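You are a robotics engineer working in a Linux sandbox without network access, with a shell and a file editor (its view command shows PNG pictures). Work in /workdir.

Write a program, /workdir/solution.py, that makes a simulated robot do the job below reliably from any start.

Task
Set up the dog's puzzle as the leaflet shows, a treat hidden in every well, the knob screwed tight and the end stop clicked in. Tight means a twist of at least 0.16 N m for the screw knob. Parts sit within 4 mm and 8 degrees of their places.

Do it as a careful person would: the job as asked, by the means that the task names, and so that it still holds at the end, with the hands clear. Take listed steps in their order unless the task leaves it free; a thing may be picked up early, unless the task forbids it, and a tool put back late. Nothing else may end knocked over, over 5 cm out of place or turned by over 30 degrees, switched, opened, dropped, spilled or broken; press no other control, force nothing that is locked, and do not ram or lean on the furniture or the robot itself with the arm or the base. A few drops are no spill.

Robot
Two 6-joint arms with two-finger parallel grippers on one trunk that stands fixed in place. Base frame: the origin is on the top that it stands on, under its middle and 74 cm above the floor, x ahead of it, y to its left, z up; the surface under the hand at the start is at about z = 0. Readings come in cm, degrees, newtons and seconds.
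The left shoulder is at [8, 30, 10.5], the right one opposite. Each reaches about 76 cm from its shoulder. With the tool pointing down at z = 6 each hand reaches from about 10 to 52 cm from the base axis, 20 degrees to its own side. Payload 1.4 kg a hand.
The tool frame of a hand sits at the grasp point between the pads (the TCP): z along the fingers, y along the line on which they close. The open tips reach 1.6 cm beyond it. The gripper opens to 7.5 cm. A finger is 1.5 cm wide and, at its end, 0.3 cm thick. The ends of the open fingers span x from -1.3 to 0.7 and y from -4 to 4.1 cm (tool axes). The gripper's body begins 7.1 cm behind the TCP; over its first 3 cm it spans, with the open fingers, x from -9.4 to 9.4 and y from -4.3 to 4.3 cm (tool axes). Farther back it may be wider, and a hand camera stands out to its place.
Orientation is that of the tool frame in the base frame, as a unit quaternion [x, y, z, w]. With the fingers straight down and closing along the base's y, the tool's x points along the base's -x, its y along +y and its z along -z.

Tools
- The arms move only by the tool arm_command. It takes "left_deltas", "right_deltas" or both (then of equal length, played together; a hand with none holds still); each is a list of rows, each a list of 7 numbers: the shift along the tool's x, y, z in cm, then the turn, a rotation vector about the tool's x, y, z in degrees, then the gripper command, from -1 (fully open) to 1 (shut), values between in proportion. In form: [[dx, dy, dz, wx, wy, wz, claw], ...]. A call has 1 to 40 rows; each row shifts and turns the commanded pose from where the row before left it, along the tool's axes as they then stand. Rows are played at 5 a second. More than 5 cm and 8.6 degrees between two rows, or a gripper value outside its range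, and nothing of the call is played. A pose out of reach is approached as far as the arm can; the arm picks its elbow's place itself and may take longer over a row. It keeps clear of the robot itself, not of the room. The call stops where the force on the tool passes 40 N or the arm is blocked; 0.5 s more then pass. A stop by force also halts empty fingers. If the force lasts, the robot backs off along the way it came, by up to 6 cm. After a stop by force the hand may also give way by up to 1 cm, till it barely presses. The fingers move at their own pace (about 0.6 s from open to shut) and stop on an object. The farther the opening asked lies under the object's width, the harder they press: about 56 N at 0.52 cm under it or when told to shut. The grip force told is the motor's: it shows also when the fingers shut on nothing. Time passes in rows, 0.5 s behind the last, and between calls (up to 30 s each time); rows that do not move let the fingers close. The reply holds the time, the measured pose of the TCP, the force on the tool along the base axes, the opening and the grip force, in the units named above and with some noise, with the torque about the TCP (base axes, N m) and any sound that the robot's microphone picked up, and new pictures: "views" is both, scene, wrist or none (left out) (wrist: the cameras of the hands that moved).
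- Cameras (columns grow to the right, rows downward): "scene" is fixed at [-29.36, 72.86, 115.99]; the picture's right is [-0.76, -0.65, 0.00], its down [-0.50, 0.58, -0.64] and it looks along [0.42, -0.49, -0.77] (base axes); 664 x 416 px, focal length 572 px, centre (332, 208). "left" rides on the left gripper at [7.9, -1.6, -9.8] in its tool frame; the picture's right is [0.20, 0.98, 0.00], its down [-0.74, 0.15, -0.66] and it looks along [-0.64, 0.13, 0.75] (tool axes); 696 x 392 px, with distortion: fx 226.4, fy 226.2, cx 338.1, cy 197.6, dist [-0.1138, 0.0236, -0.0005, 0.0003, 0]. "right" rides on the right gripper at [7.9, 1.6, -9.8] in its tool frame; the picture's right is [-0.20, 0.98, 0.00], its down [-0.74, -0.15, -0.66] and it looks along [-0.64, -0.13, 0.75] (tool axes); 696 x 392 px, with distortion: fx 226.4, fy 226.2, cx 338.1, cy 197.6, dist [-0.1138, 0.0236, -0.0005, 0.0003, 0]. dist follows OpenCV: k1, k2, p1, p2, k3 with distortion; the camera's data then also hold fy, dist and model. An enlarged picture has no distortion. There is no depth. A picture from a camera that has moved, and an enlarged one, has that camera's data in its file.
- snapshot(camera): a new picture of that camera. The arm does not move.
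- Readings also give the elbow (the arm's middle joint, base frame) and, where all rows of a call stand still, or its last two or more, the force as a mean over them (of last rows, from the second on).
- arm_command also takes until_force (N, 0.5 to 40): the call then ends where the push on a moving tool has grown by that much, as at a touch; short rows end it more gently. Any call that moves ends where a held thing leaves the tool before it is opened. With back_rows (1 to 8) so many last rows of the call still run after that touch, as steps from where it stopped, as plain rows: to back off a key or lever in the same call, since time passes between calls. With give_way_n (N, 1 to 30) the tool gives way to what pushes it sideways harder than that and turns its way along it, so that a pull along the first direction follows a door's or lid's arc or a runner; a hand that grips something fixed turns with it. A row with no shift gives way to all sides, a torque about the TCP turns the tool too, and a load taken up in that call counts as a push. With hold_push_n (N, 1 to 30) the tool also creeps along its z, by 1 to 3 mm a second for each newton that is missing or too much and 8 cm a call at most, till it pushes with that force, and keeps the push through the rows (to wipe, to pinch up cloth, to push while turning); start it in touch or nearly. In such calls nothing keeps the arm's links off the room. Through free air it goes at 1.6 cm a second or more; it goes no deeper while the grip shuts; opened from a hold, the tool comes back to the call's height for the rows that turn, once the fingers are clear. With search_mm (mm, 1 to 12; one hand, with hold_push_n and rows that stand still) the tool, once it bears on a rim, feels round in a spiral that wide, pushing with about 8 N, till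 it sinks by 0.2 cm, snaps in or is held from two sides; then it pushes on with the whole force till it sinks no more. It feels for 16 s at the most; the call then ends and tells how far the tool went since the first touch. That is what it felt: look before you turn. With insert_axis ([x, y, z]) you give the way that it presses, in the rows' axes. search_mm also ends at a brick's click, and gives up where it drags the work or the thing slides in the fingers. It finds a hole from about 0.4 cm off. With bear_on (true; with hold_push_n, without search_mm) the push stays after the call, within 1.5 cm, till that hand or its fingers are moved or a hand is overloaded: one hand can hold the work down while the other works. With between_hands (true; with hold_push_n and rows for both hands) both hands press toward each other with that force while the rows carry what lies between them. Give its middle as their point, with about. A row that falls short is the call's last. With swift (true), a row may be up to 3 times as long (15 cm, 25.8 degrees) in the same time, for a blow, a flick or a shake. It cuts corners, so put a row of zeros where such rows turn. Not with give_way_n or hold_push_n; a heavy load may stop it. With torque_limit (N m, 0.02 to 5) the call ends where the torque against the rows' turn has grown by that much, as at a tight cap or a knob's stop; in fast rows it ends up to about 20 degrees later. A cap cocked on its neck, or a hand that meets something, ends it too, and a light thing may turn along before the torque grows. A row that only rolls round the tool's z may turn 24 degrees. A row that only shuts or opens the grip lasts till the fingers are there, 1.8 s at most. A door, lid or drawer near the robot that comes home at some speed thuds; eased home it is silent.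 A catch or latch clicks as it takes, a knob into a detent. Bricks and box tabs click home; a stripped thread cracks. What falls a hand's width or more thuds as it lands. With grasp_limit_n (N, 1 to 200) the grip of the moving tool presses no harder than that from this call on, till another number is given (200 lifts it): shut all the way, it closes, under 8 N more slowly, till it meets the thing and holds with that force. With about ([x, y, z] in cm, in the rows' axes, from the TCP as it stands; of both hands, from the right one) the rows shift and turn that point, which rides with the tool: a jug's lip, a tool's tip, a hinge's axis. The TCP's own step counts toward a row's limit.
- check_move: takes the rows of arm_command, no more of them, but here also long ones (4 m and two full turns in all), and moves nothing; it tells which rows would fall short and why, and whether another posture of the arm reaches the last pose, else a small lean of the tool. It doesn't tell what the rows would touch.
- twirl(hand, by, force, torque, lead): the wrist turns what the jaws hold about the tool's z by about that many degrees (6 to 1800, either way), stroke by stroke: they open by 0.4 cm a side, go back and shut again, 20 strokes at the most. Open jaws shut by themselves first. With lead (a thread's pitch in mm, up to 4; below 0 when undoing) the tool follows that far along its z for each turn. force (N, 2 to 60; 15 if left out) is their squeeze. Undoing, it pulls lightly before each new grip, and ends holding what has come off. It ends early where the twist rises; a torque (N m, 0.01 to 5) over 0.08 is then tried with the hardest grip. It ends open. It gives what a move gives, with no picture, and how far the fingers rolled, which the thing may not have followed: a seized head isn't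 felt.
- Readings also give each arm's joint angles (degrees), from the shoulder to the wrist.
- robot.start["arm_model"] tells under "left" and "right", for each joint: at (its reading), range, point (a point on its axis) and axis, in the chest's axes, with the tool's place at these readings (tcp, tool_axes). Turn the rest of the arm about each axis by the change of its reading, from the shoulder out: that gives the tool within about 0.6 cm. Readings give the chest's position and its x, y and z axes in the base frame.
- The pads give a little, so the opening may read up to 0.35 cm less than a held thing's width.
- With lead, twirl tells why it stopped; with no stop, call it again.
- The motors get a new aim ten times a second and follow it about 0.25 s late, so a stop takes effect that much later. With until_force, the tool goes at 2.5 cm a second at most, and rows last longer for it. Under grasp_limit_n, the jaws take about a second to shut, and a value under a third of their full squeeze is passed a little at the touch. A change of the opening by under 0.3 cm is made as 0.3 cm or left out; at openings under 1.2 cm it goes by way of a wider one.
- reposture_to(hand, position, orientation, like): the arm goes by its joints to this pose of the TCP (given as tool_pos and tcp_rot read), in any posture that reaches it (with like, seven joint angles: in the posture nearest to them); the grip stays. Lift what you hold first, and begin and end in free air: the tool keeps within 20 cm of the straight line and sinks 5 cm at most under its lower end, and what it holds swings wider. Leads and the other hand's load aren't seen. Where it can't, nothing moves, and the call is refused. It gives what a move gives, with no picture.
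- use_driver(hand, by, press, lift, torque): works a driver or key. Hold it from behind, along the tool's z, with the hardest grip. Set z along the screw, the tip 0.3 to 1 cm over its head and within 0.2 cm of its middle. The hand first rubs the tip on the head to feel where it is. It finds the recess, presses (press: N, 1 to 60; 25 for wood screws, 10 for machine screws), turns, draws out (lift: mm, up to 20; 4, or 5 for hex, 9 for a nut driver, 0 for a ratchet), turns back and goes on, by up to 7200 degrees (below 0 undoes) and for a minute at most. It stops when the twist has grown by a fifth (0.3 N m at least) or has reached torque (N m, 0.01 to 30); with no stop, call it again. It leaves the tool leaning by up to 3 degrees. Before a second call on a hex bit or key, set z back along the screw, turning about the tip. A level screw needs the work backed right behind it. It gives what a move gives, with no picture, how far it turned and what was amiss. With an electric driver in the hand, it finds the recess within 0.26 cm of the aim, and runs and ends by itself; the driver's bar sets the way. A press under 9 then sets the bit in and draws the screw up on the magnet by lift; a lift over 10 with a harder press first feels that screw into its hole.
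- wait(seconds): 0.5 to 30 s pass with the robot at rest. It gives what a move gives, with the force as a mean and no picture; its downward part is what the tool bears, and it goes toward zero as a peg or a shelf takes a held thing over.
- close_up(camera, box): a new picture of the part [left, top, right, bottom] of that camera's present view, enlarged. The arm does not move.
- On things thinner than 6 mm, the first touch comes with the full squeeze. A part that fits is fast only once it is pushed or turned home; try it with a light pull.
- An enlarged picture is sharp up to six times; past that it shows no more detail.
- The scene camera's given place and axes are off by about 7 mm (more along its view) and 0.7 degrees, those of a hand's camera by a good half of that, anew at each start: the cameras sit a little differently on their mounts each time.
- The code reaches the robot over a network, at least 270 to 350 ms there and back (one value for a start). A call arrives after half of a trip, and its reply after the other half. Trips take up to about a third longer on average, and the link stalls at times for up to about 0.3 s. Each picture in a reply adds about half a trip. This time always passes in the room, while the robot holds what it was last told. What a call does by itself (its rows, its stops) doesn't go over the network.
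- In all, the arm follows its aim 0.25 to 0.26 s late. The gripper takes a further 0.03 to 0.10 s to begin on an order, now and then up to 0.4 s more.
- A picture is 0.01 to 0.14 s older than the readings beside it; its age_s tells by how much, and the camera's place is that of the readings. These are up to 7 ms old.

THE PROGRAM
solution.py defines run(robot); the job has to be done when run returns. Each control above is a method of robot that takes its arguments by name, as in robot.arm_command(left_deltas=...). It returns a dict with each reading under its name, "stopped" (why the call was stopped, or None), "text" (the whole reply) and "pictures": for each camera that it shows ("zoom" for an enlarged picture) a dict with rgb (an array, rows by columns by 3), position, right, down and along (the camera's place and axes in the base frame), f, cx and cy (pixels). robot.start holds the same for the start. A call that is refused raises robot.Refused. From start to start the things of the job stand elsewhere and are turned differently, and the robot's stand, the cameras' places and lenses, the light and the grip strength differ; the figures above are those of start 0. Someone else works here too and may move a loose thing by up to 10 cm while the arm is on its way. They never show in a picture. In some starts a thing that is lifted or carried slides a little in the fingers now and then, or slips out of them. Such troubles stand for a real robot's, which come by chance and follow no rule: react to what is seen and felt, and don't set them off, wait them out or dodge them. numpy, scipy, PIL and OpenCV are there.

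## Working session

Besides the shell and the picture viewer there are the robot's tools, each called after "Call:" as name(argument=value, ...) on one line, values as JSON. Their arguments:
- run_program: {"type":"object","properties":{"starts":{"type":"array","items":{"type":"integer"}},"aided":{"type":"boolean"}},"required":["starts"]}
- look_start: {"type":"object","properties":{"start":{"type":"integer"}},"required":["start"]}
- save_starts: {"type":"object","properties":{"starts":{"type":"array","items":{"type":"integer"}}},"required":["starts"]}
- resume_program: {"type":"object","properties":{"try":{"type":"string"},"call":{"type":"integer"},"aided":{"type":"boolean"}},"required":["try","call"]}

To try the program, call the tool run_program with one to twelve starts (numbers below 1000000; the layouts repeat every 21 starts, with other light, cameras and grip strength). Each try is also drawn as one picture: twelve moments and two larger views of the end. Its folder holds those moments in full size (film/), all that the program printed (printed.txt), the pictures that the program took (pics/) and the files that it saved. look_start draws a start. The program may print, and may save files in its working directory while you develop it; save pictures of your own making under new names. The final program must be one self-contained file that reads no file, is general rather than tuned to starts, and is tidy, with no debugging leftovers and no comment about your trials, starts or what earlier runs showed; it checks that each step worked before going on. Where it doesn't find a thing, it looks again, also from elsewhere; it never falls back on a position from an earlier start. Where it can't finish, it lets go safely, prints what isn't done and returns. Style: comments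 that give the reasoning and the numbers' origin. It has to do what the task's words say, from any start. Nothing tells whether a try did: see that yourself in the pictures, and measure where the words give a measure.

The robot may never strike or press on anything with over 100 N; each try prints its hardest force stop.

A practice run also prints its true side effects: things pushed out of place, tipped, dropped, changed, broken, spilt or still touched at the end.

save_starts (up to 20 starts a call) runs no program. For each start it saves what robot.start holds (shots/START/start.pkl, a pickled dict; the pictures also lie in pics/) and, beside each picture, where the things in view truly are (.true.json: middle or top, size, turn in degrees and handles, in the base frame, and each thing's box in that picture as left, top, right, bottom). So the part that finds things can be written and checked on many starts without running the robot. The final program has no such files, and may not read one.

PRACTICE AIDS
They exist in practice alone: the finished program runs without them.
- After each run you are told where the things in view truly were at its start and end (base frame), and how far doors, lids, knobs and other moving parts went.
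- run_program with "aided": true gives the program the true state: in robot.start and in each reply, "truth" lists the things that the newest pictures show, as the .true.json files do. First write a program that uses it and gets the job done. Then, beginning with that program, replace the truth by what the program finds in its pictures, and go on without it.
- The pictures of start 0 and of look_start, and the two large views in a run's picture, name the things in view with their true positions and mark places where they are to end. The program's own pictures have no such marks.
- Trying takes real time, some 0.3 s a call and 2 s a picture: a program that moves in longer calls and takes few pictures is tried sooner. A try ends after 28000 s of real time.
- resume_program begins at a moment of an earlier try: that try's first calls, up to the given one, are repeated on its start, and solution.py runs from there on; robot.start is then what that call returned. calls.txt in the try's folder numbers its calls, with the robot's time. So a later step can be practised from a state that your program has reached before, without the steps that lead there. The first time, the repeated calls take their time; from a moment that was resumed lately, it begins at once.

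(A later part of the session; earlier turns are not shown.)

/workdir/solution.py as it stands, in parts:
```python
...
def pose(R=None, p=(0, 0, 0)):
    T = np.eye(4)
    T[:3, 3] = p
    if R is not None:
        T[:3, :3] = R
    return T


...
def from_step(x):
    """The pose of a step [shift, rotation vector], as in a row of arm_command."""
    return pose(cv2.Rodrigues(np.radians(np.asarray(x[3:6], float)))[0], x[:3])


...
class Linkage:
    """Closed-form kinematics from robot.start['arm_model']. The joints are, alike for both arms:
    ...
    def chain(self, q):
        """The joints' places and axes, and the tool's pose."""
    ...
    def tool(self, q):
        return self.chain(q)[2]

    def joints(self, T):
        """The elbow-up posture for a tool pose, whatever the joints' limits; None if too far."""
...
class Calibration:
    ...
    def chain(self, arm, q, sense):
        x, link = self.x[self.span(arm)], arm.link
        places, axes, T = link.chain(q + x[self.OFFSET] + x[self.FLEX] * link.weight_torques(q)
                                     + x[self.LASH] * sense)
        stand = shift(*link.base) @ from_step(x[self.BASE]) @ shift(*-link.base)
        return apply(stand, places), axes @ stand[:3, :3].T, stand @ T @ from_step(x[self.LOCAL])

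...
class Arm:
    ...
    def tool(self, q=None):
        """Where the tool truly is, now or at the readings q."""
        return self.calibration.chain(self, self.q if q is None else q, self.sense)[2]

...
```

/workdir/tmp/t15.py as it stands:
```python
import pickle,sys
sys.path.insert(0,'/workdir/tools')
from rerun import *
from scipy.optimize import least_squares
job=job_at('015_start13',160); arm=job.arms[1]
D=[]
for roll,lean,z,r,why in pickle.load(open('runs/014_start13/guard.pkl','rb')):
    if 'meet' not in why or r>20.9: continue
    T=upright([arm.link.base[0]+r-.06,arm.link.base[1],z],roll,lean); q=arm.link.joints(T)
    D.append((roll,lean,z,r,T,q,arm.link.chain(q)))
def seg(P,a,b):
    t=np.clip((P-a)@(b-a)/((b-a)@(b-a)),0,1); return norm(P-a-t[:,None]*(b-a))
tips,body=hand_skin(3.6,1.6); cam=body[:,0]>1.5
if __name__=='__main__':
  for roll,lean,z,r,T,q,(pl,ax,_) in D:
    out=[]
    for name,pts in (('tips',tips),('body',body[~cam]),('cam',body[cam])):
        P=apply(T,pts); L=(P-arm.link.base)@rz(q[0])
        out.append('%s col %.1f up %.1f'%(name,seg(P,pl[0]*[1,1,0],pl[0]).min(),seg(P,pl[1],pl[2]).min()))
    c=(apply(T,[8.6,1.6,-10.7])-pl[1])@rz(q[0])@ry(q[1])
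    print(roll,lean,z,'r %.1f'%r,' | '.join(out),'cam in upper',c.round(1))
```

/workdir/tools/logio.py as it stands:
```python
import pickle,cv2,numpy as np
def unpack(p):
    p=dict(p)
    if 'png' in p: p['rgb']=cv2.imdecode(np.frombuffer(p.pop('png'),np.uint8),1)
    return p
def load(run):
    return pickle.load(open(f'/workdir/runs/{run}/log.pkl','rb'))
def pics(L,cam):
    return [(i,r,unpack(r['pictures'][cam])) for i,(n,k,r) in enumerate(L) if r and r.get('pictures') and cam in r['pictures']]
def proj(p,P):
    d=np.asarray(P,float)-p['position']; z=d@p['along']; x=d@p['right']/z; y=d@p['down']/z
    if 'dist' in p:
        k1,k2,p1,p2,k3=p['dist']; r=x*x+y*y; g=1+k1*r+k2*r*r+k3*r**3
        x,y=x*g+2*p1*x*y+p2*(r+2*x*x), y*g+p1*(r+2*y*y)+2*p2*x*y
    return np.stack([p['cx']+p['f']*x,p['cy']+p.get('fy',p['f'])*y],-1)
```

```bash
cd /workdir && PYTHONPATH=tmp:$PYTHONPATH python3 tmp/t16.py; echo $PYTHONPATH; sed -n 445,720p runs/015_start11/dbg.txt | grep -v "update\|see_board\|blend\|grip (" | cut -c1-200 | awk 'NR<30 || NR>110'
```

```text
0 8 [29.1, 3.5] []
1 8 [23.2, 19.7] []
2 8 [28.5, 25.0] []
3 8 [28.5, -15.0] []
4 8 [22.4, -20.3] ['w5 5.9 -30 r']
5 8 [23.1, 13.1] []
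6 8 [26.1, 14.2] []
7 8 [25.2, -11.2] []
8 8 [29.0, -13.8] []
9 8 [28.5, 25.0] []
10 8 [26.9, 16.3] []
11 8 [30.3, -4.0] []
12 8 [28.2, -15.7] []
13 8 [23.0, -1.6] ['t(15.4, -34.2) 4.1 -30 r']
14 7 [23.8, 10.1] []
15 8 [28.1, 24.3] []
16 8 [28.8, 24.7] []
17 8 [22.7, -16.0] []
18 8 [24.6, -20.0] []
19 7 [29.5, 15.7] []
[402 866]     sink to 2.40 got 2.96 off [-0.11 -0.11] F [ 0. -1.  1.] gap 1.68
[405 870]     align [ 0.01 -0.03  0.08]
[406 872]     sink to 2.40 got 3.11 off [-0.05  0.1 ] F [ 3. -6.  4.] gap 1.68
[408 875]     align [-0.03  0.04 -0.33]
[409 877]     sink to 2.40 got 3.03 off [ 0.   -0.11] F [ 4. -7.  4.] gap 1.68
[410 878]     align [ 0.01 -0.01  0.09]
[411 880]     sink to 2.40 got 2.23 off [-0.03 -0.07] F [ 4. -8.  3.] gap 1.68
[411 880]     RIM end stop 3.3 missed 3 [ 0.11 -0.11] [-0.1  -0.01] [0.15 0.04] IN [0.07 0.01]
[412 884]     FOLLOW {'free': False, 'until_force': 20} tool [14.   -4.86  5.96] [ 3. -5. 12.] 
[413 890]     FOLLOW {'free': False, 'until_force': 30} tool [13.91 -4.79  5.81] [-0. -0. 17.] 
[414 897]     FOLLOW {'free': False, 'until_force': 36} tool [13.91 -4.88  5.75] [ 0.  2. 19.] 
[414 897] SETBACK it doesn't click
[414 897]   recover left 1.68 end stop
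[417 907]     measure #51 end stop 119/132 step [-0.06 -0.1   0.1  -0.12  0.02  0.05] z 1.35 vs truth None
[418 909]     align [-0.09  0.   -0.22]
[419 910]     sink to -0.20 got 0.10 off [-0.1   0.01] F [-1.  1.  5.] gap 1.68
[419 910]     release at [-58.06  -6.54   0.1 ] [-1.  1.  5.]
[422 915]   plan end stop [23.9 54.   0.1] tilt 0 ('left', 'cost 2.3 lean 22') None
[425 917]     measure #52 end stop 160/161 step [-0.06 -0.18  0.18  0.12 -0.07  0.  ] z 0.18 vs truth None
[425 917]   plan end stop [24. 54.  0.] tilt 0 ('left', 'cost 2.3 lean 22') None
[426 920]     align [ 0.03 -0.04  0.39]
[432 934]     measure #53 end stop 108/132 step [-0.03 -0.06  0.14  0.59 -0.46  0.01] z 6.37 vs truth None
[436 940]     align [ 0.03  0.23 -0.36]
[437 942]     sink to 2.40 got 2.59 off [-0.01 -0.08] F [ 0.  3. -2.] gap 1.68
[437 942]     RIM end stop 3.3 missed 0 IN [ 0.08 -0.01]
[438 946]     FOLLOW {'free': False, 'until_force': 20} tool [14.07 -5.01  5.95] [ 1. -4. 12.] 
[439 952]     FOLLOW {'free': False, 'until_force': 30} tool [14.01 -5.13  5.83] [-3. 10. 11.] 
[440 960]     FOLLOW {'free': False, 'until_force': 36} tool [13.98 -5.07  5.87] [-3.  4. 17.] 
[440 960] SETBACK it doesn't click
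[570 1257]     sink to 2.40 got 2.45 off [ 0.01 -0.14] F [ 2. -7.  1.] gap 1.68
[570 1257]     RIM end stop 3.3 missed 0 IN [0.14 0.01]
[571 1261]     FOLLOW {'free': False, 'until_force': 20} tool [13.93 -4.95  5.94] [ 2. -3. 13.] 
[572 1267]     FOLLOW {'free': False, 'until_force': 30} tool [13.88 -4.95  5.86] [-1. -1. 15.] 
[573 1274]     FOLLOW {'free': False, 'until_force': 36} tool [13.87 -4.99  5.85] [-3.  4. 16.] 
[573 1274] SETBACK it doesn't click
[573 1274]   recover left 1.68 end stop
[576 1284]     measure #69 end stop 118/132 step [-0.04 -0.07  0.08  0.56 -0.31  0.02] z 1.42 vs truth None
[577 1286]     align [0.23 0.03 0.1 ]
[578 1288]     sink to -0.20 got 0.08 off [0.06 0.1 ] F [ 1. -1.  6.] gap 1.68
[578 1288]     release at [-58.14  -6.33   0.08] [ 1. -1.  6.]
[581 1293]   plan end stop [24.1 54.1  0.1] tilt 0 ('left', 'cost 8.2 lean 22') None
[584 1295]     measure #70 end stop 161/161 step [-0.07 -0.17  0.2   0.15 -0.09  0.  ] z 0.20 vs truth None
[584 1295]   plan end stop [24.1 54.1  0.1] tilt 0 ('left', 'cost 8.2 lean 22') None
[587 1300]     align [-0.05 -0.02 -0.04]
[593 1314]     measure #71 end stop 105/132 step [ 0.02 -0.01  0.09  0.48 -0.59 -0.  ] z 5.52 vs truth None
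[597 1320]     align [ 0.05  0.11 -0.  ]
[598 1322]     sink to 2.40 got 3.20 off [0.03 0.  ] F [ 2. -7.  4.] gap 1.68
[602 1327]     align [ 0.11 -0.07 -0.28]
[603 1329]     sink to 2.40 got 3.14 off [ 0.03 -0.02] F [ 3. -6.  4.] gap 1.68
[607 1334]     align [ 0.08 -0.12  0.07]
[608 1336]     sink to 2.40 got 3.08 off [-0.   -0.18] F [ 2. -6.  4.] gap 1.68
[609 1337]     align [ 0.02 -0.03 -0.04]
[610 1339]     sink to 2.40 got 2.54 off [-0.02 -0.21] F [ 1. -4.  2.] gap 1.68
[610 1339]     RIM end stop 3.3 missed 3 [-0.    0.03] [ 0.02 -0.05] [ 0.06 -0.  ] IN [ 0.09 -0.02]
[611 1343]     FOLLOW {'free': False, 'until_force': 20} tool [13.95 -4.83  5.93] [ 0.  1. 13.] 
[612 1349]     FOLLOW {'free': False, 'until_force': 30} tool [13.89 -4.86  5.86] [-2.  6. 14.] 
[613 1356]     FOLLOW {'free': False, 'until_force': 36} tool [13.87 -4.9   5.81] [-3.  6. 18.] 
[613 1356] SETBACK it doesn't click
[613 1356]   recover left 1.68 end stop
[616 1366]     measure #72 end stop 119/133 step [-0.08 -0.1   0.11  0.22 -0.03  0.05] z 1.43 vs truth None
[617 1368]     align [-0.14  0.05 -0.26]
[618 1370]     sink to -0.20 got 0.08 off [-0.13  0.03] F [-1.  1.  6.] gap 1.68
[618 1370]     release at [-58.08  -6.52   0.08] [-1.  1.  6.]
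[621 1374]   plan end stop [23.9 54.   0.1] tilt 0 ('left', 'cost 8.3 lean 22') None
[624 1376]     measure #73 end stop 160/161 step [-0.08 -0.19  0.2   0.13 -0.11  0.  ] z 0.20 vs truth None
[624 1376]   plan end stop [23.8 54.1  0.1] tilt 0 ('left', 'cost 8.3 lean 22') None
[626 1380]     align [ 0.05 -0.07 -0.05]
[632 1393]     measure #74 end stop 105/132 step [-0.07 -0.13  0.15  0.71 -0.66  0.  ] z 5.91 vs truth None
[636 1400]     align [-0.03  0.1  -0.27]
[637 1402]     sink to 2.40 got 2.23 off [ 0.08 -0.08] F [ 2. -8.  3.] gap 1.66
[637 1402]     RIM end stop 3.3 missed 0 IN [0.08 0.08]
[638 1405]     FOLLOW {'free': False, 'until_force': 20} tool [14.04 -5.08  5.97] [ 1. -5. 12.] 
[639 1411]     SAID {'heard': 'snap'} 
[639 1411]     FOLLOW {'free': False, 'until_force': 30} tool [13.98 -5.06  5.74] [-1. -3. 17.] 
[639 1411]     release at [14.44 -4.59  1.82] [-1. -3. 17.]
[644 1415]     measure #75 end stop 142/148 step [ 0.03 -0.   -0.02  0.14  0.01 -0.  ] z 2.23 vs truth None
[644 1415]     SEAT end stop 142/148 [0.02 0.01 0.01 0.1  0.01 0.  ] filled 0.6043226 disc 0.70 of 51
[644 1415]     shows_seated True
[644 1415] GOAL spacer ring
[644 1415]   plan spacer ring [46.5 -4.9  2. ] tilt 0 ('left', 'cost 2.1 lean 22') None
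[647 1421]     measure #76 spacer ring 176/177 step [-0.18  0.08  0.16 -0.06 -0.17  0.  ] z 2.16 vs truth (array([-0.01, -0.01,  0.11]), 0, 0)
[647 1421]   plan spacer ring [46.4 -4.4  2.1] tilt 0 ('left', 'cost 2.1 lean 22') None
[649 1425]     align [ 0.02  0.05 -0.19]
[655 1434]     measure #77 spacer ring 107/125 step [-0.13  0.06  0.08 -0.15  0.06 -0.  ] z 9.54 vs truth (array([-0.11, -0.04,  0.09]), 0, 0)
[659 1440]     align [-0.05 -0.07  0.1 ]
[660 1442]     sink to 7.00 got 7.07 off [ 0.05 -0.04] F [-0. -0.  2.] gap 3.06
[660 1442]     RIM spacer ring 7.9 missed 0 IN [0.04 0.05]
[662 1445]     align [-0.04  0.01 -0.01]
[663 1447]     sink to 5.72 got 5.92 off [ 0.03 -0.02] F [-1. -0.  2.] gap 3.06
[663 1447]     RIM spacer ring 6.62 missed 0 IN [0.02 0.03]
[664 1450]     sink to 3.00 got 3.44 off [0.01 0.02] F [-1. -0.  6.] gap 3.06
[664 1450]     release at [-9.81  0.02  3.44] [-1. -0.  6.]
[669 1454]     measure #78 spacer ring 125/133 step [ 0.04 -0.05  0.05 -0.01  0.04 -0.  ] z 3.35 vs truth (array([-0.05, -0.09, -0.  ]), 0, 0)
[669 1454]     SEAT spacer ring 125/133 [0.05 0.03 0.03 0.   0.03 0.  ] filled 0.61036843 disc 0.43 of 32
[669 1454]     shows_seated True
[669 1454] GOAL disc
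[669 1454]   plan disc [30.5 37.5  0. ] tilt 0 ('left', 'cost 1.4 lean 0') None
[672 1461]     measure #79 disc 188/188 step [-0.02  0.14  0.02  0.04 -0.02  2.09] z 0.02 vs truth (array([-0.17, -0.06,  0.02]), 0.1, 0)
[672 1461]   plan disc [30.4 37.4  0. ] tilt 0 ('left', 'cost 0.9 lean 0') None
[673 1464]     align [ 0.06 -0.09  0.02]
[676 1471]     SAID {'stopped': 'stopped in row 5 (left hand): the held thing left the tool; the commanded pose is now the measured one', 'stopped in row 5 (left hand)': 'the held thing left the tool;
[676 1471]     FOLLOW {} tool [-41.48   0.03   6.02] [-0.  0. -1.] stopped in row 5 (left hand): the held thing left the tool; the commanded pose is now the measured one
[676 1471] SETBACK stopped in row 5 (left hand): the held thing left the tool; the commanded pose is now the measured one
[676 1471]   recover left 0.0 disc
[679 1475]   viewpoint [30.5  37.41] left
```

```bash
cd /workdir && python3 tmp/t6.py 015_start11 374 381; python3 tmp/t6.py 015_start2 362 367;  python3 tmp/t6.py 015_start10 373 378; python3 tmp/t6.py 015_start8 370 375; cat tmp/t6.py
```

```text
374 arm_command 2 pos [25.17, -19.08, 9.18] F [1.6, -4.2, 0.9] gap 1.68 37.1 j [69.1, 47.6, 0.0, 46.0, 60.9, 91.9, 2.7] None
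375 arm_command 2 pos [25.15, -19.17, 8.72] F [-1.5, 4.6, -1.2] gap 1.68 36.3 j [69.1, 47.7, 0.0, 46.8, 60.1, 91.9, 2.7] None
376 arm_command 7 pos [25.11, -19.04, 7.61] F [-1.6, 3.7, -2.3] gap 1.68 36.6 j [69.1, 47.0, 0.0, 50.5, 57.3, 92.0, 2.7] None
377 arm_command 17 pos [25.09, -19.08, 6.92] F [-1.9, 2.2, 10.7] gap 1.68 36.1 j [69.2, 44.5, 0.0, 57.0, 51.6, 92.0, 2.6] None
378 arm_command 21 pos [25.07, -19.04, 6.83] F [-0.7, 0.8, 16.5] gap 1.68 37.5 j [69.2, 43.3, 0.0, 59.5, 49.4, 91.9, 2.6] None
379 arm_command 24 pos [25.05, -19.06, 6.8] F [-3.0, 9.9, 15.2] gap 1.68 37.0 j [69.2, 42.7, 0.0, 60.7, 48.3, 91.9, 2.6] None
380 arm_command 5 pos [25.18, -19.08, 10.87] F [-2.7, 7.2, -3.6] gap 1.68 36.9 j [69.0, 43.8, 0.0, 49.6, 58.1, 91.8, 2.5] None
381 arm_command 36 pos [23.37, 54.66, 5.31] F [0.0, 0.1, 1.4] gap 1.68 36.9 j [-53.8, -3.2, 0.0, 125.0, 34.5, 91.0, -3.1] None
362 arm_command 2 pos [23.81, 11.94, 7.4] F [-1.5, 1.9, -0.2] gap 1.69 40.0 j [46.0, 9.7, 0.0, 106.4, 67.1, 89.4, -5.8] None
363 arm_command 2 pos [23.77, 11.94, 7.35] F [-1.2, 2.0, -0.8] gap 1.69 41.0 j [46.0, 9.9, 0.0, 106.3, 67.3, 89.2, -5.9] None
364 arm_command 5 pos [23.82, 11.8, 6.28] F [0.7, 0.2, 0.7] gap 1.67 40.0 j [46.1, 10.4, 0.0, 108.2, 64.6, 89.2, -5.8] None
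365 arm_command 16 pos [23.75, 11.83, 6.05] F [-1.5, 1.9, -0.9] gap 1.69 41.3 j [46.1, 10.0, 0.0, 109.1, 63.6, 89.2, -5.8] stopped in row 13 (left hand): the force on the tool changed by as much as was asked; the commanded pose now lies on the row's line, as far along as the tool got
366 arm_command 2 pos [23.75, 11.82, 6.07] F [-1.5, 2.4, -0.3] gap 1.69 41.1 j [46.2, 10.5, 0.0, 108.5, 64.2, 89.2, -5.7] None
367 arm_command 2 pos [23.74, 11.81, 6.08] F [-1.3, 2.6, -1.0] gap 2.68 0.1 j [46.2, 10.7, 0.0, 108.4, 64.4, 89.2, -5.7] None
373 arm_command 2 pos [22.36, 3.78, 7.75] F [0.1, -1.8, -0.5] gap 1.68 37.1 j [59.6, 21.7, 0.0, 90.3, 71.5, 91.8, -4.2] None
374 arm_command 2 pos [22.3, 3.84, 7.69] F [1.9, -3.0, 0.6] gap 1.68 36.6 j [59.6, 21.6, 0.0, 90.5, 71.5, 91.8, -4.2] None
375 arm_command 5 pos [22.31, 3.76, 6.67] F [0.3, -0.4, 0.5] gap 1.68 37.3 j [59.7, 21.7, 0.0, 92.7, 68.7, 91.8, -4.0] None
376 arm_command 16 pos [22.19, 3.78, 6.16] F [-0.2, -0.4, 0.0] gap 1.68 37.1 j [59.7, 20.5, 0.0, 95.1, 66.1, 91.6, -3.9] stopped in row 16 (left hand): the force on the tool changed by as much as was asked; the commanded pose now lies on the row's line, as far along as the tool got
377 arm_command 2 pos [22.2, 3.78, 6.16] F [0.0, -0.4, -0.1] gap 1.68 37.3 j [59.7, 20.5, 0.0, 95.1, 66.1, 91.6, -3.9] None
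378 arm_command 2 pos [22.19, 3.78, 6.16] F [-0.5, -0.4, 0.0] gap 2.71 0.0 j [59.7, 20.5, 0.0, 95.1, 66.1, 91.6, -3.9] None
370 arm_command 2 pos [23.53, -27.67, 7.29] F [-0.3, 1.3, 1.2] gap 1.66 36.6 j [8.1, -11.4, 0.0, 126.5, 63.5, 90.5, -0.3] None
371 arm_command 2 pos [23.46, -27.76, 7.24] F [-1.8, 1.1, -0.3] gap 1.66 37.3 j [8.0, -11.4, 0.0, 126.7, 63.5, 90.6, -0.4] None
372 arm_command 6 pos [23.5, -27.82, 6.04] F [-0.1, 0.1, 1.8] gap 1.66 36.8 j [7.9, -11.1, 0.0, 129.2, 60.4, 90.7, -0.5] None
373 arm_command 16 pos [23.49, -27.86, 5.8] F [2.4, 0.7, 1.4] gap 1.68 37.2 j [7.7, -10.9, 0.0, 129.6, 59.8, 90.7, -0.6] stopped in row 10 (right hand): the force on the tool changed by as much as was asked; the commanded pose now lies on the row's line, as far along as the tool got
374 arm_command 2 pos [23.5, -27.86, 5.79] F [-2.2, 1.3, 1.3] gap 1.68 37.1 j [7.7, -10.8, 0.0, 129.6, 59.8, 90.5, -0.6] None
375 arm_command 2 pos [23.52, -28.12, 5.83] F [-1.2, 0.4, 1.7] gap 2.67 0.3 j [7.7, -10.9, 0.0, 129.5, 59.9, 91.5, -0.6] None
import sys; sys.path[:0]=['/workdir/tools']
from dev import *
run,a,b=sys.argv[1],int(sys.argv[2]),int(sys.argv[3])
L=[x for x in load(run) if x[0]!='note']
for i,(n,k,r) in enumerate(L[:b+1]):
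    if i>=a:
        arm='left' if 'left_deltas' in k else 'right' if 'right_deltas' in k else None
        if arm: print(i,n,len(k[arm+'_deltas']),'pos',r[arm+'_tool_pos'],'F',r[arm+'_contact_force'],'gap',r[arm+'_finger_gap'],r[arm+'_grasp_force'],'j',r[arm+'_joint angles'],r['stopped'])
        else: print(i,n)
```

```bash
cd /workdir && sed -n 498,660p runs/015_start8/dbg.txt | grep -v "update\|see_board\|blend\|grip (\|SAID\|FOLLOW" | cut -c1-190
```

```text
[430 931] GOAL screw knob
[430 931]   plan screw knob [ 44.8 -24.9   0. ] tilt 0 ('right', 'cost 1.9 lean 0') None
[434 946]     measure #61 screw knob 77/133 step [-0.16  0.1   0.1  -0.01 -0.03 -0.52] z 0.10 vs truth None
[434 946] SETBACK it isn't what it seemed
[434 946]   recover right 4.89 None
[437 951]   plan screw knob [  7.8 -23.2   1.5] tilt 90 None None
[437 951] SETBACK no hand can take it to its place
[437 951]   recover right 5.89 None
[440 956]   viewpoint [  8.64 -23.66] left
[443 969]   viewpoint [35.27 -3.54] left
[445 973]   viewpoint [  4.82 -40.96] right
[448 984]   viewpoint [35.48 -8.98] right
[450 993]   plan screw knob [ 44.8 -25.    0. ] tilt 0 ('right', 'cost 2.2 lean 0') None
[453 999]     measure #62 screw knob 105/133 step [  0.01  -0.06  -0.04   0.02   0.05 -13.53] z -0.04 vs truth None
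[453 999]   plan screw knob [ 44.8 -25.1  -0. ] tilt 0 ('right', 'cost 2.9 lean 0') None
[456 1004]     measure #63 screw knob 108/133 step [ 0.   -0.01 -0.05  0.01 -0.   -0.14] z -0.06 vs truth None
[456 1004]   plan screw knob [ 44.8 -25.1  -0. ] tilt 0 ('right', 'cost 2.8 lean 0') None
[457 1007]     align [0.01 0.01 0.09]
[463 1019]     measure #64 screw knob 70/73 step [ 0.01 -0.06 -0.04 -0.4  -0.08  0.25] z 9.55 vs truth None
[465 1023]     align [ 0.02 -0.02 -0.04]
[466 1025]     sink to 7.00 got 7.39 off [0.04 0.  ] F [2. 2. 4.] gap 3.13
[466 1025]     RIM screw knob 7.9 missed 0 IN [-0.    0.04]
[467 1030]     stroke total 107 foot 7.35 tool [-9.89 -0.1   9.19] lag 0.8 T [-0.25, 0.15, 0.09] F [5. 1. 3.] gap 3.13 None
[471 1041]     align [-0.02  0.   -0.04]
[473 1051]     stroke total 322 foot 7.28 tool [-9.91 -0.1   9.22] lag 0.4 T [-0.22, 0.09, 0.11] F [3. 3. 3.] gap 3.13 None
[476 1061]     align [-0.04 -0.04  0.03]
[478 1072]     stroke total 537 foot 7.20 tool [-9.89 -0.07  9.16] lag 1.2 T [-0.11, -0.13, 0.08] F [3. 3. 2.] gap 3.13 None
[481 1081]     align [ 0.06 -0.04 -0.05]
[483 1090]     stroke total 716 foot 7.14 tool [-9.91 -0.09  9.08] lag 0.5 T [-0.21, 0.1, 0.11] F [3. 3. 1.] gap 3.13 None
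[486 1099]     align [ 0.02 -0.01 -0.02]
[488 1110]     stroke total 895 foot 7.08 tool [-9.94 -0.08  9.02] lag 0.6 T [-0.17, 0.05, 0.05] F [3. 3. 2.] gap 3.13 None
[491 1119]     align [ 0.01 -0.01  0.01]
[493 1128]     stroke total 1074 foot 7.02 tool [-9.89 -0.1   8.95] lag 0.9 T [-0.06, -0.06, 0.07] F [1. 1. 1.] gap 3.13 None
[496 1138]     align [ 0.03  0.01 -0.04]
[498 1148]     stroke total 1253 foot 6.96 tool [-9.91 -0.08  8.91] lag 0.7 T [-0.17, 0.05, 0.06] F [3. 2. 2.] gap 3.13 None
[501 1157]     align [ 0.04  0.03 -0.06]
[503 1168]     stroke total 1439 foot 6.89 tool [-9.93 -0.12  8.82] lag 0.7 T [-0.09, 0.01, 0.06] F [3. 3. 2.] gap 3.13 None
[506 1177]     align [-0.01 -0.02 -0.01]
[508 1189]     stroke total 1654 foot 6.82 tool [-9.92 -0.1   8.78] lag 1.1 T [-0.02, -0.09, 0.05] F [3. 2. 1.] gap 3.13 None
[511 1198]     align [ 0.03 -0.07  0.02]
[514 1216]     stroke total 1832 foot 6.75 tool [-9.93 -0.11  8.72] lag 1.2 T [-0.1, -0.03, 0.09] F [4. 2. 2.] gap 3.13 None
[517 1225]     align [0.   0.05 0.06]
[520 1242]     stroke total 2014 foot 6.69 tool [-9.91 -0.11  8.65] lag 1.0 T [-0.02, -0.13, 0.08] F [ 2.  1. -0.] gap 3.12 None
[523 1252]     align [-0.02 -0.06 -0.03]
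[526 1275]     stroke total 2228 foot 6.62 tool [-10.    -0.16   8.6 ] lag 2.4 T [-0.08, -0.03, 0.18] F [3. 2. 1.] gap 3.13 None
[529 1284]     align [ 0.04  0.04 -0.03]
[532 1305]     stroke total 2410 foot 6.55 tool [-9.95 -0.14  8.63] lag 1.4 T [-0.17, 0.06, 0.16] F [5. 4. 2.] gap 3.13 None
[535 1314]     align [ 0.04 -0.    0.01]
[538 1333]     stroke total 2588 foot 6.49 tool [-9.95 -0.12  8.63] lag 1.4 T [-0.12, 0.02, 0.24] F [3. 4. 1.] gap 3.13 None
[542 1344]     align [ 0.   -0.03 -0.06]
[544 1355]     stroke total 2670 foot 6.46 tool [-10.82   0.92   8.59] lag 0.0 T [0.02, -0.01, 0.04] F [-0. -0. -0.] gap 2.79 stopped in row 25 (right hand): the torque grew by the amount as
[547 1362]     align [ 0.02 -0.03 -0.02]
[550 1386]     stroke total 2876 foot 6.39 tool [-9.94 -0.12  8.59] lag 2.2 T [-0.14, 0.05, 0.29] F [4. 2. 2.] gap 3.13 None
[553 1395]     align [ 0.01  0.04 -0.07]
[556 1415]     stroke total 3058 foot 6.33 tool [-9.94 -0.13  8.63] lag 1.9 T [-0.13, 0.05, 0.24] F [4. 2. 1.] gap 3.13 None
[559 1425]     align [-0.04 -0.01  0.06]
[562 1444]     stroke total 3235 foot 6.27 tool [-9.87 -0.08  8.61] lag 2.2 T [-0.13, -0.04, 0.29] F [3. 2. 0.] gap 3.13 None
[566 1456]     align [-0.02  0.03  0.16]
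[569 1475]     stroke total 3416 foot 6.20 tool [-9.84 -0.04  8.61] lag 2.4 T [-0.06, 0.0, 0.24] F [4. 2. 2.] gap 3.13 None
[572 1484]     align [ 0.05  0.01 -0.06]
[574 1498]     stroke total 3519 foot 6.17 tool [-10.92   2.08   8.52] lag 0.0 T [0.02, -0.1, 0.0] F [ 0. -1. -1.] gap 0.0 stopped in row 29 (right hand): the held thing left the tool; the c
[580 1509]     align [ 0.02 -0.06 -0.06]
[582 1522]     stroke total 3621 foot 6.13 tool [-11.33   1.89   8.62] lag 0.0 T [0.03, -0.06, 0.0] F [-0. -0.  0.] gap 0.0 stopped in row 29 (right hand): the held thing left the tool; the 
[585 1529]     align [-0.05 -0.05 -0.12]
[587 1535]     stroke total 3649 foot 6.12 tool [-10.21  -0.12   8.49] lag 0.0 T [0.1, -0.04, -0.12] F [0. 1. 1.] gap 3.1 stopped in row 10 (right hand): the torque grew by the amount asked;
[591 1541]     align [-0.02  0.04  0.01]
[594 1563]     stroke total 3848 foot 6.05 tool [-9.82 -0.05  8.6 ] lag 2.2 T [-0.03, -0.07, 0.26] F [4. 2. 2.] gap 3.13 None
[599 1575]     align [-0.04 -0.06 -0.05]
[602 1595]     stroke total 4030 foot 5.99 tool [-10.16  -0.28   8.38] lag 2.0 T [-0.02, 0.03, 0.18] F [2. 1. 1.] gap 3.17 None
[605 1604]     align [-0.02  0.01  0.02]
[608 1622]     stroke total 4207 foot 5.93 tool [-10.03  -0.2    8.6 ] lag 2.2 T [0.01, -0.02, 0.22] F [3. 4. 2.] gap 3.13 None
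[611 1632]     align [ 0.    0.03 -0.01]
[613 1637]     stroke total 4226 foot 5.92 tool [-10.13  -0.1    8.55] lag 0.0 T [0.0, 0.03, -0.05] F [ 0. -0.  0.] gap 3.12 stopped in row 7 (right hand): the torque grew by the amount aske
[617 1643]     align [0.01 0.04 0.06]
[619 1657]     stroke total 4347 foot 5.88 tool [-10.96   1.96   8.65] lag 0.0 T [0.0, -0.06, 0.05] F [2. 2. 1.] gap 0.0 stopped in row 34 (right hand): the held thing left the tool; the com
[623 1666]     align [-0.   -0.    0.01]
[624 1668] SETBACK it doesn't get tight
[624 1668] SETBACK screw knob: it doesn't get tight
[624 1668]   recover right 3.13 screw knob
[628 1679] END cpu 110
```

```bash
cd /workdir && for s in 11 2 10; do echo == $s; grep "stroke\|RIM screw" runs/015_start$s/dbg.txt | cut -c1-150 | sed 's/stopped in row/ROW/; s/  */ /g'; done
```

```text
== 11
[738 1592] RIM screw knob 7.9 missed 0 IN [0.07 0.02]
[739 1600] stroke total 143 foot 7.29 tool [-9.9 0.08 9.29] lag 0.7 T [-0.04, 0.09, 0.07] F [ 2. -3. 2.] gap 3.12 None
[744 1620] stroke total 358 foot 7.21 tool [-9.95 0.2 9.06] lag 1.1 T [0.17, 0.15, 0.05] F [ 2. -3. 2.] gap 3.14 None
[749 1640] stroke total 573 foot 7.14 tool [-9.89 0.24 9.15] lag 1.0 T [-0.03, 0.06, 0.11] F [ 3. -3. 2.] gap 3.14 None
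[754 1658] stroke total 752 foot 7.08 tool [-9.89 0.16 8.95] lag 0.9 T [-0.09, 0.06, 0.05] F [ 3. -3. 0.] gap 3.14 None
[760 1676] stroke total 932 foot 7.01 tool [-9.94 0.19 9.04] lag 0.7 T [0.07, 0.03, 0.09] F [ 1. -3. 2.] gap 3.14 None
[768 1696] stroke total 1110 foot 6.95 tool [-9.97 0.23 8.96] lag 1.0 T [-0.02, -0.01, 0.08] F [ 1. -2. 2.] gap 3.14 None
[773 1714] stroke total 1289 foot 6.89 tool [-9.91 0.16 8.94] lag 1.1 T [-0.11, 0.04, 0.03] F [ 1. -3. 3.] gap 3.12 None
[780 1735] stroke total 1475 foot 6.83 tool [-9.91 0.15 8.75] lag 0.8 T [-0.07, -0.07, 0.1] F [ 2. -2. 2.] gap 3.14 None
[788 1766] stroke total 1691 foot 6.75 tool [-9.88 0.13 8.8 ] lag 0.9 T [0.05, 0.13, 0.03] F [ 2. -3. 3.] gap 3.12 None
[795 1796] stroke total 1906 foot 6.68 tool [-9.91 0.15 8.59] lag 1.1 T [0.05, 0.09, 0.08] F [ 2. -4. 1.] gap 3.12 None
[802 1826] stroke total 2085 foot 6.61 tool [-9.91 0.13 8.64] lag 1.2 T [0.18, 0.22, 0.13] F [ 2. -4. 0.] gap 3.12 None
[808 1849] stroke total 2182 foot 6.58 tool [-9.79 -0.01 8.76] lag 0.0 T [-0.04, 0.05, -0.14] F [-1. 2. -0.] gap 3.12 ROW 29 (left ha
[813 1861] stroke total 2203 foot 6.57 tool [-9.81 0.29 8.54] lag 0.0 T [0.01, 0.02, -0.11] F [ 0. -2. -0.] gap 3.12 ROW 7 (left hand
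[819 1880] stroke total 2317 foot 6.53 tool [-9.69 0.03 8.66] lag 0.0 T [-0.07, -0.02, -0.06] F [-0. 1. -1.] gap 3.08 ROW 34 (left h
[828 1914] stroke total 2516 foot 6.46 tool [-9.88 0.2 8.69] lag 2.2 T [-0.09, 0.02, 0.23] F [ 2. -2. 1.] gap 3.14 None
[833 1931] stroke total 2570 foot 6.45 tool [-9.91 -0.15 8.67] lag 0.0 T [-0.06, 0.1, 0.0] F [ 0. 0. -0.] gap 3.1 ROW 17 (left hand):
[842 1960] stroke total 2769 foot 6.38 tool [-10.02 0.63 8.47] lag 2.1 T [-0.1, -0.1, 0.21] F [ 3. -3. 0.] gap 3.16 None
[848 1989] stroke total 2950 foot 6.31 tool [-9.92 0.23 8.59] lag 2.3 T [-0.13, -0.06, 0.23] F [ 2. -4. 1.] gap 3.14 None
[853 2004] stroke total 2963 foot 6.31 tool [-9.79 0.08 8.58] lag 0.0 T [0.07, -0.01, -0.04] F [ 0. -1. -0.] gap 3.12 ROW 5 (left han
[860 2033] stroke total 3167 foot 6.24 tool [-9.89 0.03 8.62] lag 1.6 T [0.11, 0.08, 0.28] F [ 2. -4. 1.] gap 3.14 None
[866 2055] stroke total 3253 foot 6.21 tool [-9.74 0.12 8.63] lag 0.0 T [0.01, 0.08, -0.13] F [ 1. -1. 1.] gap 3.1 ROW 26 (left hand
[873 2085] stroke total 3452 foot 6.14 tool [-10.02 0.54 8.6 ] lag 2.3 T [0.11, 0.16, 0.3] F [ 2. -3. 2.] gap 3.16 None
[878 2099] stroke total 3467 foot 6.13 tool [-9.81 0.2 8.57] lag 0.0 T [0.1, 0.01, -0.11] F [ 1. -1. 1.] gap 3.12 ROW 6 (left hand)
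[885 2113] stroke total 3506 foot 6.12 tool [-9.78 0.15 8.73] lag 0.0 T [0.06, 0.04, -0.13] F [ 2. -2. 2.] gap 3.08 ROW 13 (left han
[893 2140] stroke total 3705 foot 6.05 tool [-9.92 0.09 8.72] lag 1.9 T [0.02, 0.01, 0.3] F [ 2. -4. 2.] gap 3.16 None
[898 2162] stroke total 3793 foot 6.02 tool [-9.81 -0.01 8.63] lag 0.0 T [-0.11, 0.12, -0.15] F [-1. 3. -1.] gap 3.08 ROW 27 (left ha
[905 2191] stroke total 3993 foot 5.95 tool [-9.88 0.05 8.62] lag 2.1 T [0.01, -0.07, 0.29] F [ 1. -3. 0.] gap 3.14 None
[912 2207] stroke total 4007 foot 5.95 tool [-9.79 0.37 8.6 ] lag 0.0 T [-0.02, -0.05, -0.1] F [ 3. -2. 2.] gap 3.12 ROW 7 (left han
[917 2215] stroke total 4010 foot 5.95 tool [-9.66 -0.07 8.6 ] lag 0.0 T [-0.09, -0.01, -0.14] F [ 3. -2. 2.] gap 3.12 ROW 3 (left ha
== 2
[440 948] RIM screw knob 7.9 missed 0 IN [0.06 0.05]
[441 953] stroke total 108 foot 7.33 tool [-10.03 0.03 9.32] lag 0.5 T [-0.03, 0.03, 0.11] F [ 0. -0. 2.] gap 3.13 None
[447 976] stroke total 323 foot 7.26 tool [-9.75 0.03 9.1 ] lag 0.5 T [-0.1, 0.01, 0.06] F [3. 1. 2.] gap 3.17 None
[452 995] stroke total 539 foot 7.18 tool [-9.88 0.03 9.17] lag 0.8 T [-0.1, 0.09, 0.12] F [4. 1. 3.] gap 3.13 None
[458 1015] stroke total 754 foot 7.11 tool [-9.84 0.01 9.11] lag 0.4 T [-0.07, 0.12, 0.02] F [2. 1. 0.] gap 3.13 None
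[463 1034] stroke total 933 foot 7.05 tool [-9.94 0.01 8.91] lag 0.4 T [-0.15, 0.16, 0.1] F [1. 0. 0.] gap 3.13 None
[470 1053] stroke total 1113 foot 6.99 tool [-9.92 0.06 8.85] lag 0.4 T [-0.04, -0.05, 0.08] F [2. 0. 2.] gap 3.13 None
[475 1072] stroke total 1292 foot 6.92 tool [-9.91 0.06 8.9 ] lag 0.8 T [-0.11, 0.28, 0.13] F [6. 0. 2.] gap 3.13 None
[480 1089] stroke total 1471 foot 6.86 tool [-9.81 0.05 8.83] lag 0.8 T [-0.11, 0.01, 0.07] F [3. 1. 3.] gap 3.13 None
[489 1119] stroke total 1655 foot 6.80 tool [-9.71 0.04 8.68] lag 0.7 T [0.02, -0.08, 0.1] F [3. 0. 1.] gap 3.13 None
[496 1146] stroke total 1870 foot 6.72 tool [-9.8 0.06 8.7 ] lag 1.2 T [-0.14, 0.11, 0.06] F [5. 2. 1.] gap 3.11 None
[502 1168] stroke total 2049 foot 6.66 tool [-9.87 0.07 8.63] lag 0.8 T [-0.16, 0.11, 0.06] F [3. 2. 1.] gap 3.11 None
[509 1191] stroke total 2170 foot 6.62 tool [-9.84 -0.04 8.47] lag 0.0 T [-0.09, 0.0, -0.13] F [-2. 1. 0.] gap 3.11 ROW 36 (left han
[515 1221] stroke total 2373 foot 6.55 tool [-10.04 0.02 8.54] lag 1.7 T [-0.02, -0.14, 0.24] F [ 4. 0. -0.] gap 3.17 None
[523 1253] stroke total 2555 foot 6.48 tool [-10.08 0.06 8.64] lag 1.3 T [0.02, 0.05, 0.23] F [3. 0. 2.] gap 3.15 None
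[531 1278] stroke total 2641 foot 6.45 tool [-9.81 0.04 8.37] lag 0.0 T [0.01, -0.02, -0.11] F [2. 1. 1.] gap 3.11 ROW 26 (left hand)
[538 1289] stroke total 2643 foot 6.45 tool [-9.67 0.11 8.53] lag 0.0 T [0.03, -0.02, -0.14] F [2. 1. 1.] gap 3.1 ROW 3 (left hand): 
== 10
[467 957] RIM screw knob 7.9 missed 0 IN [-0.05 0.01]
[468 964] stroke total 143 foot 7.38 tool [-10.07 0.03 9.29] lag 0.4 T [0.01, 0.04, 0.11] F [ 2. -3. 2.] gap 3.14 None
[474 984] stroke total 358 foot 7.31 tool [-10. 0.04 9.3 ] lag 1.0 T [-0.05, 0.22, 0.11] F [ 5. -1. 2.] gap 3.14 None
[479 1005] stroke total 573 foot 7.23 tool [-10.11 0.06 9.22] lag 0.6 T [-0.03, 0.02, 0.1] F [ 3. -2. 2.] gap 3.14 None
[484 1024] stroke total 752 foot 7.17 tool [-10.15 0.04 8.89] lag 1.1 T [-0.05, -0.1, 0.05] F [ 2. -1. -0.] gap 3.14 None
[490 1044] stroke total 931 foot 7.11 tool [-10.11 0.04 8.94] lag 0.9 T [0.02, 0.14, 0.07] F [ 4. -1. 0.] gap 3.14 None
[495 1062] stroke total 1110 foot 7.04 tool [-10.04 -0.04 8.75] lag 0.6 T [-0.07, -0.02, 0.1] F [ 1. -0. -2.] gap 3.14 None
[500 1082] stroke total 1296 foot 6.98 tool [-10.07 0.05 8.85] lag 1.2 T [-0.12, -0.03, 0.08] F [ 3. -1. 2.] gap 3.14 None
[505 1106] stroke total 1511 foot 6.91 tool [-10.05 -0.02 8.67] lag 0.7 T [0.05, -0.02, 0.13] F [ 2. -2. 0.] gap 3.14 None
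[512 1136] stroke total 1726 foot 6.83 tool [-9.97 -0. 8.9 ] lag 1.3 T [-0.1, -0.01, 0.1] F [ 1. -1. 3.] gap 3.1 None
[518 1164] stroke total 1904 foot 6.77 tool [-10.17 0.07 8.74] lag 1.2 T [-0.14, -0.1, 0.04] F [ 2. -2. 2.] gap 3.14 None
[524 1190] stroke total 2087 foot 6.71 tool [-10.04 -0. 8.56] lag 1.1 T [-0.06, 0.04, 0.07] F [ 3. -1. 1.] gap 3.14 None
[531 1213] stroke total 2154 foot 6.68 tool [-9.81 -0.17 8.71] lag 0.0 T [0.04, 0.06, -0.11] F [ 0. -0. -0.] gap 3.14 ROW 20 (left han
[538 1238] stroke total 2336 foot 6.62 tool [-10.08 0.01 8.51] lag 1.6 T [0.09, -0.01, 0.26] F [ 2. -3. 0.] gap 3.14 None
[543 1260] stroke total 2446 foot 6.58 tool [-9.93 -0.13 8.47] lag 0.0 T [-0.02, -0.03, -0.03] F [-1. 1. 0.] gap 3.14 ROW 32 (left h
[550 1275] stroke total 2466 foot 6.57 tool [-9.9 0. 8.55] lag 0.0 T [0.03, -0.01, -0.13] F [2. 0. 0.] gap 3.14 ROW 8 (left hand):
```

```bash
cd /workdir && cat > tmp/t17.py <<'E'
import sys; sys.path.insert(0,'/workdir/tools')
from dev import *
X=[];Y=[]
for run in sys.argv[1:]:
    L=[e for e in load(run) if e[0]!='note']; st=L[0][2]
    link={n:Linkage(st,n) for n in('left','right')}
    rp=lambda r,n:pose(Rotation.from_quat(r[n+'_tcp_rot']).as_matrix(),r[n+'_tool_pos'])
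    prev={}
    for name,k,r in L[1:]:
        for n in link:
            if n+'_deltas' not in k: continue
            q=link[n].joints(rp(r,n))
            if q is None or r['stopped']: prev.pop(n,None); continue
            pl,ax,T=link[n].chain(q); F=np.array(r[n+'_contact_force']); M=np.array(r[n+'_torque'])
            tau=(ax*(np.cross((T[:3,3]-pl)/100,F)+M)).sum(1)
            D=np.eye(4)
            for row in k[n+'_deltas']: D=D@from_step(row[:6])
            prev.setdefault(n,[]).append((q,tau,D,F))
            if len(prev[n])>1 and F[2]>8:
                # command after this call = command before @ D; the one before is unknown but near q_before - tau/K
                X.append((link[n],prev[n][-2],prev[n][-1]))
from scipy.optimize import least_squares
def res(K):
    out=[]
    for link,(q0,t0,_,_),(q1,t1,D,F) in X:
        a=link.joints(link.tool(q0-t0/K)@D)
        out.append(np.zeros(6) if a is None else (a-(q1-t1/K)))
    return np.ravel(out)
s=least_squares(res,np.array([1.4,1.4,1.4,.17,.17,.17]),loss='soft_l1',f_scale=.3); print(len(X),'N m/deg',s.x,'N m/rad',np.degrees(s.x),'rms',res(s.x).reshape(-1,6).std(0))
for link,_,(q,t,D,F) in X[::max(len(X)//12,1)]: print(F,t,-t/s.x)
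E
python3 tmp/t17.py 015_start11 015_start2 015_start10 015_start8 013_start1
cat > exp/e6.py <<'E'
import numpy as np
def run(robot):
    n='left'
    r=robot.arm_command(left_deltas=[[0]*6+[1]]*3,grasp_limit_n=50)
    def show(tag,r): print(tag,'j',r[n+'_joint angles'][-1],'pos',r[n+'_tool_pos'],'M',r[n+'_torque'],'F',r[n+'_contact_force'],'gap',r[n+'_finger_gap'],r[n+'_grasp_force'],r.get('heard'),r['stopped'])
    show('grip',r)
    for k in range(40):
        r=robot.arm_command(left_deltas=[[0,0,0,0,0,1.0,1],[0]*6+[1]]); show(k+1,r)
        if r.get('heard'): break
E
cp exp/e6.py solution.py; sed -n 535,542p runs/015_start2/calls.txt | cut -c1-200
```

```text
51 N m/deg [57684.851     1.717     1.663     3.614     3.842     1.117] N m/rad [3305098.519      98.372      95.305     207.062     220.116      64.017] rms [0.077 0.716 0.812 1.365 0.184 0.171]
[ 2.8  3.6 10.6] [ 0.444 -3.802 -3.244 -0.483 -0.259  0.121] [-0.     2.215  1.95   0.134  0.068 -0.109]
[ 2.1  1.  14.5] [ 0.036 -4.282 -4.269 -0.578  0.102  0.022] [-0.     2.494  2.566  0.16  -0.027 -0.02 ]
[-3.   9.9 15.2] [ 0.444 -6.842 -2.116  1.733 -0.195  0.05 ] [-0.     3.985  1.272 -0.48   0.051 -0.045]
[ 1.3 -4.4 11.7] [-0.153 -5.773 -4.346 -1.495 -0.026 -0.13 ] [0.    3.362 2.613 0.414 0.007 0.116]
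[-0.2  1.4 16. ] [ 0.147 -7.564 -4.382 -0.34  -0.047  0.033] [-0.     4.406  2.634  0.094  0.012 -0.03 ]
[-3.9  9.7 16.5] [-0.046 -7.515 -2.524  1.664  0.126 -0.228] [ 0.     4.377  1.518 -0.46  -0.033  0.204]
[ 2.5 -3.1 11.8] [ 0.628 -5.768 -4.354 -1.391  0.08   0.111] [-0.     3.36   2.617  0.385 -0.021 -0.099]
[-1.3 -0.8 14.7] [-0.809 -6.924 -4.324 -0.618  0.218 -0.028] [ 0.     4.033  2.599  0.171 -0.057  0.025]
[-2.7  6.  17.5] [-0.211 -8.022 -3.589  0.848  0.271 -0.186] [ 0.     4.672  2.158 -0.235 -0.07   0.167]
[ 3.4 -1.2 15.4] [-0.09  -4.296 -4.1   -0.111  0.02   0.007] [ 0.     2.502  2.465  0.031 -0.005 -0.006]
[3.2 5.5 8.2] [ 0.168 -3.61  -3.566 -1.491  0.012  0.088] [-0.     2.103  2.144  0.412 -0.003 -0.079]
[ 2.7 -5.4  8.2] [-0.17  -2.593 -3.273 -0.984  0.059  0.016] [ 0.     1.511  1.967  0.272 -0.015 -0.014]
[-1.4 -0.5 17.4] [-0.014 -4.391 -4.072  0.112  0.021 -0.034] [ 0.     2.558  2.448 -0.031 -0.005  0.031]
535 1284.7 s arm_command
536 1286.0 s arm_command
537 1287.8 s arm_command
538 1289.2 s arm_command
539 1290.4 s arm_command
540 1291.9 s arm_command
541 1293.5 s arm_command
542 1293.8 s snapshot
```

Call:
resume_program(try="015_start2", call=538)

```text
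start 2: the program ran to its end; ended at 1341 s after 41 calls; force stops 0; side effects: puzzle knob is still touched; picture: runs/017_start2/film.png
truly, at the start (base frame, cm): dog puzzle board middle [28.5, 25.0, 3.9], turned -90.0 degrees; bone shaped treat middle [22.6, -4.5, 1.1], turned -2.0 degrees; bone shaped treat middle [22.5, -9.4, 1.1], turned 3.0 degrees; bone shaped treat middle [22.5, -14.3, 1.1], turned -4.0 degrees; bone shaped treat middle [22.5, -19.2, 1.1], turned -8.0 degrees; bone shaped treat middle [28.0, -4.6, 1.1], turned 8.0 degrees; bone shaped treat middle [27.9, -9.5, 1.1], turned 1.0 degrees; bone shaped treat middle [27.9, -14.4, 1.1], turned 2.0 degrees; bone shaped treat middle [27.9, -19.3, 1.1], turned 1.0 degrees; red stopper middle [11.6, -9.7, 2.0], turned -171.0 degrees; green stopper middle [44.9, 6.3, 2.0], turned -157.0 degrees; yellow stopper middle [44.8, -27.1, 2.0], turned -55.0 degrees; blue slide middle [26.2, 62.7, 1.6], turned 72.0 degrees; orange slide middle [37.3, 58.7, 1.6], turned -34.0 degrees; spacer ring middle [45.9, 16.4, 2.3], turned -77.0 degrees; puzzle disc middle [11.4, 57.1, 1.4], turned 111.0 degrees
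truly, at the end (base frame, cm): dog puzzle board middle [28.5, 25.0, 3.9], turned -90.0 degrees; red stopper middle [33.6, 22.0, 4.7], turned -82.0 degrees; green stopper middle [33.7, 15.7, 4.7], turned -165.0 degrees; yellow stopper middle [33.7, 9.4, 4.7], turned -1.0 degrees; blue slide middle [23.8, 21.0, 4.9], turned -90.0 degrees; orange slide middle [23.7, 15.6, 4.9], turned -90.0 degrees; spacer ring middle [28.6, 34.8, 3.6], turned -63.0 degrees; puzzle disc middle [28.4, 34.8, 5.2], turned -91.0 degrees; locking peg middle [42.9, 39.3, 2.3], turned 15.0 degrees; end stop middle [23.8, 10.8, 4.2], turned 130.0 degrees; peg holder middle [44.5, 22.4, 1.2], turned -77.0 degrees; leaflet middle [61.6, 22.8, 13.3], turned -87.0 degrees; top frame middle [0.8, -84.0, 0.6], turned -90.0 degrees; birdfeeder roof middle [18.5, -86.5, 3.3], turned -90.0 degrees
one
16 j 79.7 pos [28.77, 34.38, 8.34] M [-0.01, 0.01, 0.63] F [-2.9, -1.4, 1.0] gap 3.08 44.2 None None
17 j 79.0 pos [28.77, 34.38, 8.35] M [0.02, -0.09, 0.66] F [-3.9, -1.4, -0.7] gap 3.08 45.0 None None
18 j 78.2 pos [28.77, 34.38, 8.34] M [0.03, -0.03, 0.64] F [-2.6, -0.9, 1.0] gap 3.08 45.3 None None
19 j 76.9 pos [28.77, 34.38, 8.36] M [0.11, 0.01, 0.67] F [-2.8, -3.1, 1.1] gap 3.08 45.5 None None
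20 j 76.5 pos [28.77, 34.4, 8.36] M [0.03, -0.05, 0.68] F [-3.1, -0.7, -0.1] gap 3.08 46.0 None None
21 j 75.1 pos [28.76, 34.4, 8.36] M [0.08, 0.02, 0.65] F [-2.1, -2.0, 0.6] gap 3.08 45.6 None None
22 j 74.3 pos [28.76, 34.42, 8.39] M [0.01, 0.0, 0.67] F [-3.2, -1.3, -0.6] gap 3.1 46.1 None None
23 j 73.6 pos [28.76, 34.42, 8.39] M [0.03, -0.02, 0.63] F [-3.7, -1.1, -0.1] gap 3.1 45.8 None None
24 j 72.4 pos [28.76, 34.41, 8.4] M [0.07, 0.17, 0.62] F [-1.6, -2.2, -0.3] gap 3.1 45.5 None None
25 j 71.1 pos [28.75, 34.42, 8.41] M [-0.01, -0.09, 0.59] F [-2.8, 0.0, 0.0] gap 3.1 46.2 None None
26 j 70.4 pos [28.75, 34.43, 8.41] M [-0.03, 0.0, 0.58] F [-2.7, 0.1, 1.1] gap 3.1 46.3 None None
27 j 69.2 pos [28.75, 34.41, 8.42] M [-0.01, 0.0, 0.56] F [-2.4, 1.5, 1.7] gap 3.1 46.0 None None
28 j 67.8 pos [28.76, 34.43, 8.43] M [0.01, 0.02, 0.53] F [-2.5, -0.2, 0.8] gap 3.1 46.4 None None
29 j 66.7 pos [28.76, 34.44, 8.44] M [0.06, 0.08, 0.43] F [-0.2, -0.2, -0.4] gap 3.1 45.5 None None
30 j 65.5 pos [28.75, 34.46, 8.44] M [-0.03, 0.12, 0.43] F [-1.8, 0.4, 0.0] gap 3.08 46.1 None None
31 j 64.5 pos [28.75, 34.49, 8.44] M [-0.02, 0.04, 0.41] F [-2.8, -1.3, 0.7] gap 3.08 45.5 None None
32 j 63.5 pos [28.75, 34.51, 8.44] M [0.03, 0.14, 0.4] F [-3.6, -1.8, 0.3] gap 3.08 45.3 None None
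33 j 62.7 pos [28.75, 34.51, 8.44] M [0.11, 0.14, 0.39] F [-2.0, 0.5, 0.8] gap 3.08 44.8 None None
34 j 61.8 pos [28.74, 34.53, 8.44] M [0.03, 0.26, 0.4] F [-1.7, -2.2, 0.7] gap 3.06 44.9 None None
35 j 61.0 pos [28.74, 34.54, 8.44] M [0.04, 0.32, 0.36] F [-0.5, -1.2, -0.3] gap 3.06 44.3 None None
36 j 60.0 pos [28.73, 34.58, 8.46] M [0.01, 0.02, 0.43] F [-2.9, 0.0, 0.2] gap 3.06 43.9 None None
37 j 59.3 pos [28.73, 34.58, 8.46] M [-0.03, -0.09, 0.55] F [-3.4, 1.0, -0.2] gap 3.06 43.3 None None
38 j 58.7 pos [28.74, 34.58, 8.47] M [0.05, 0.17, 0.44] F [-2.5, -0.7, 0.8] gap 3.06 43.8 None None
39 j 58.0 pos [28.74, 34.58, 8.47] M [0.0, 0.11, 0.5] F [-2.6, -0.4, -1.0] gap 3.04 43.9 None None
40 j 57.2 pos [28.75, 34.6, 8.47] M [0.02, 0.14, 0.52] F [-3.0, -0.7, 0.9] gap 3.04 43.7 None None
```

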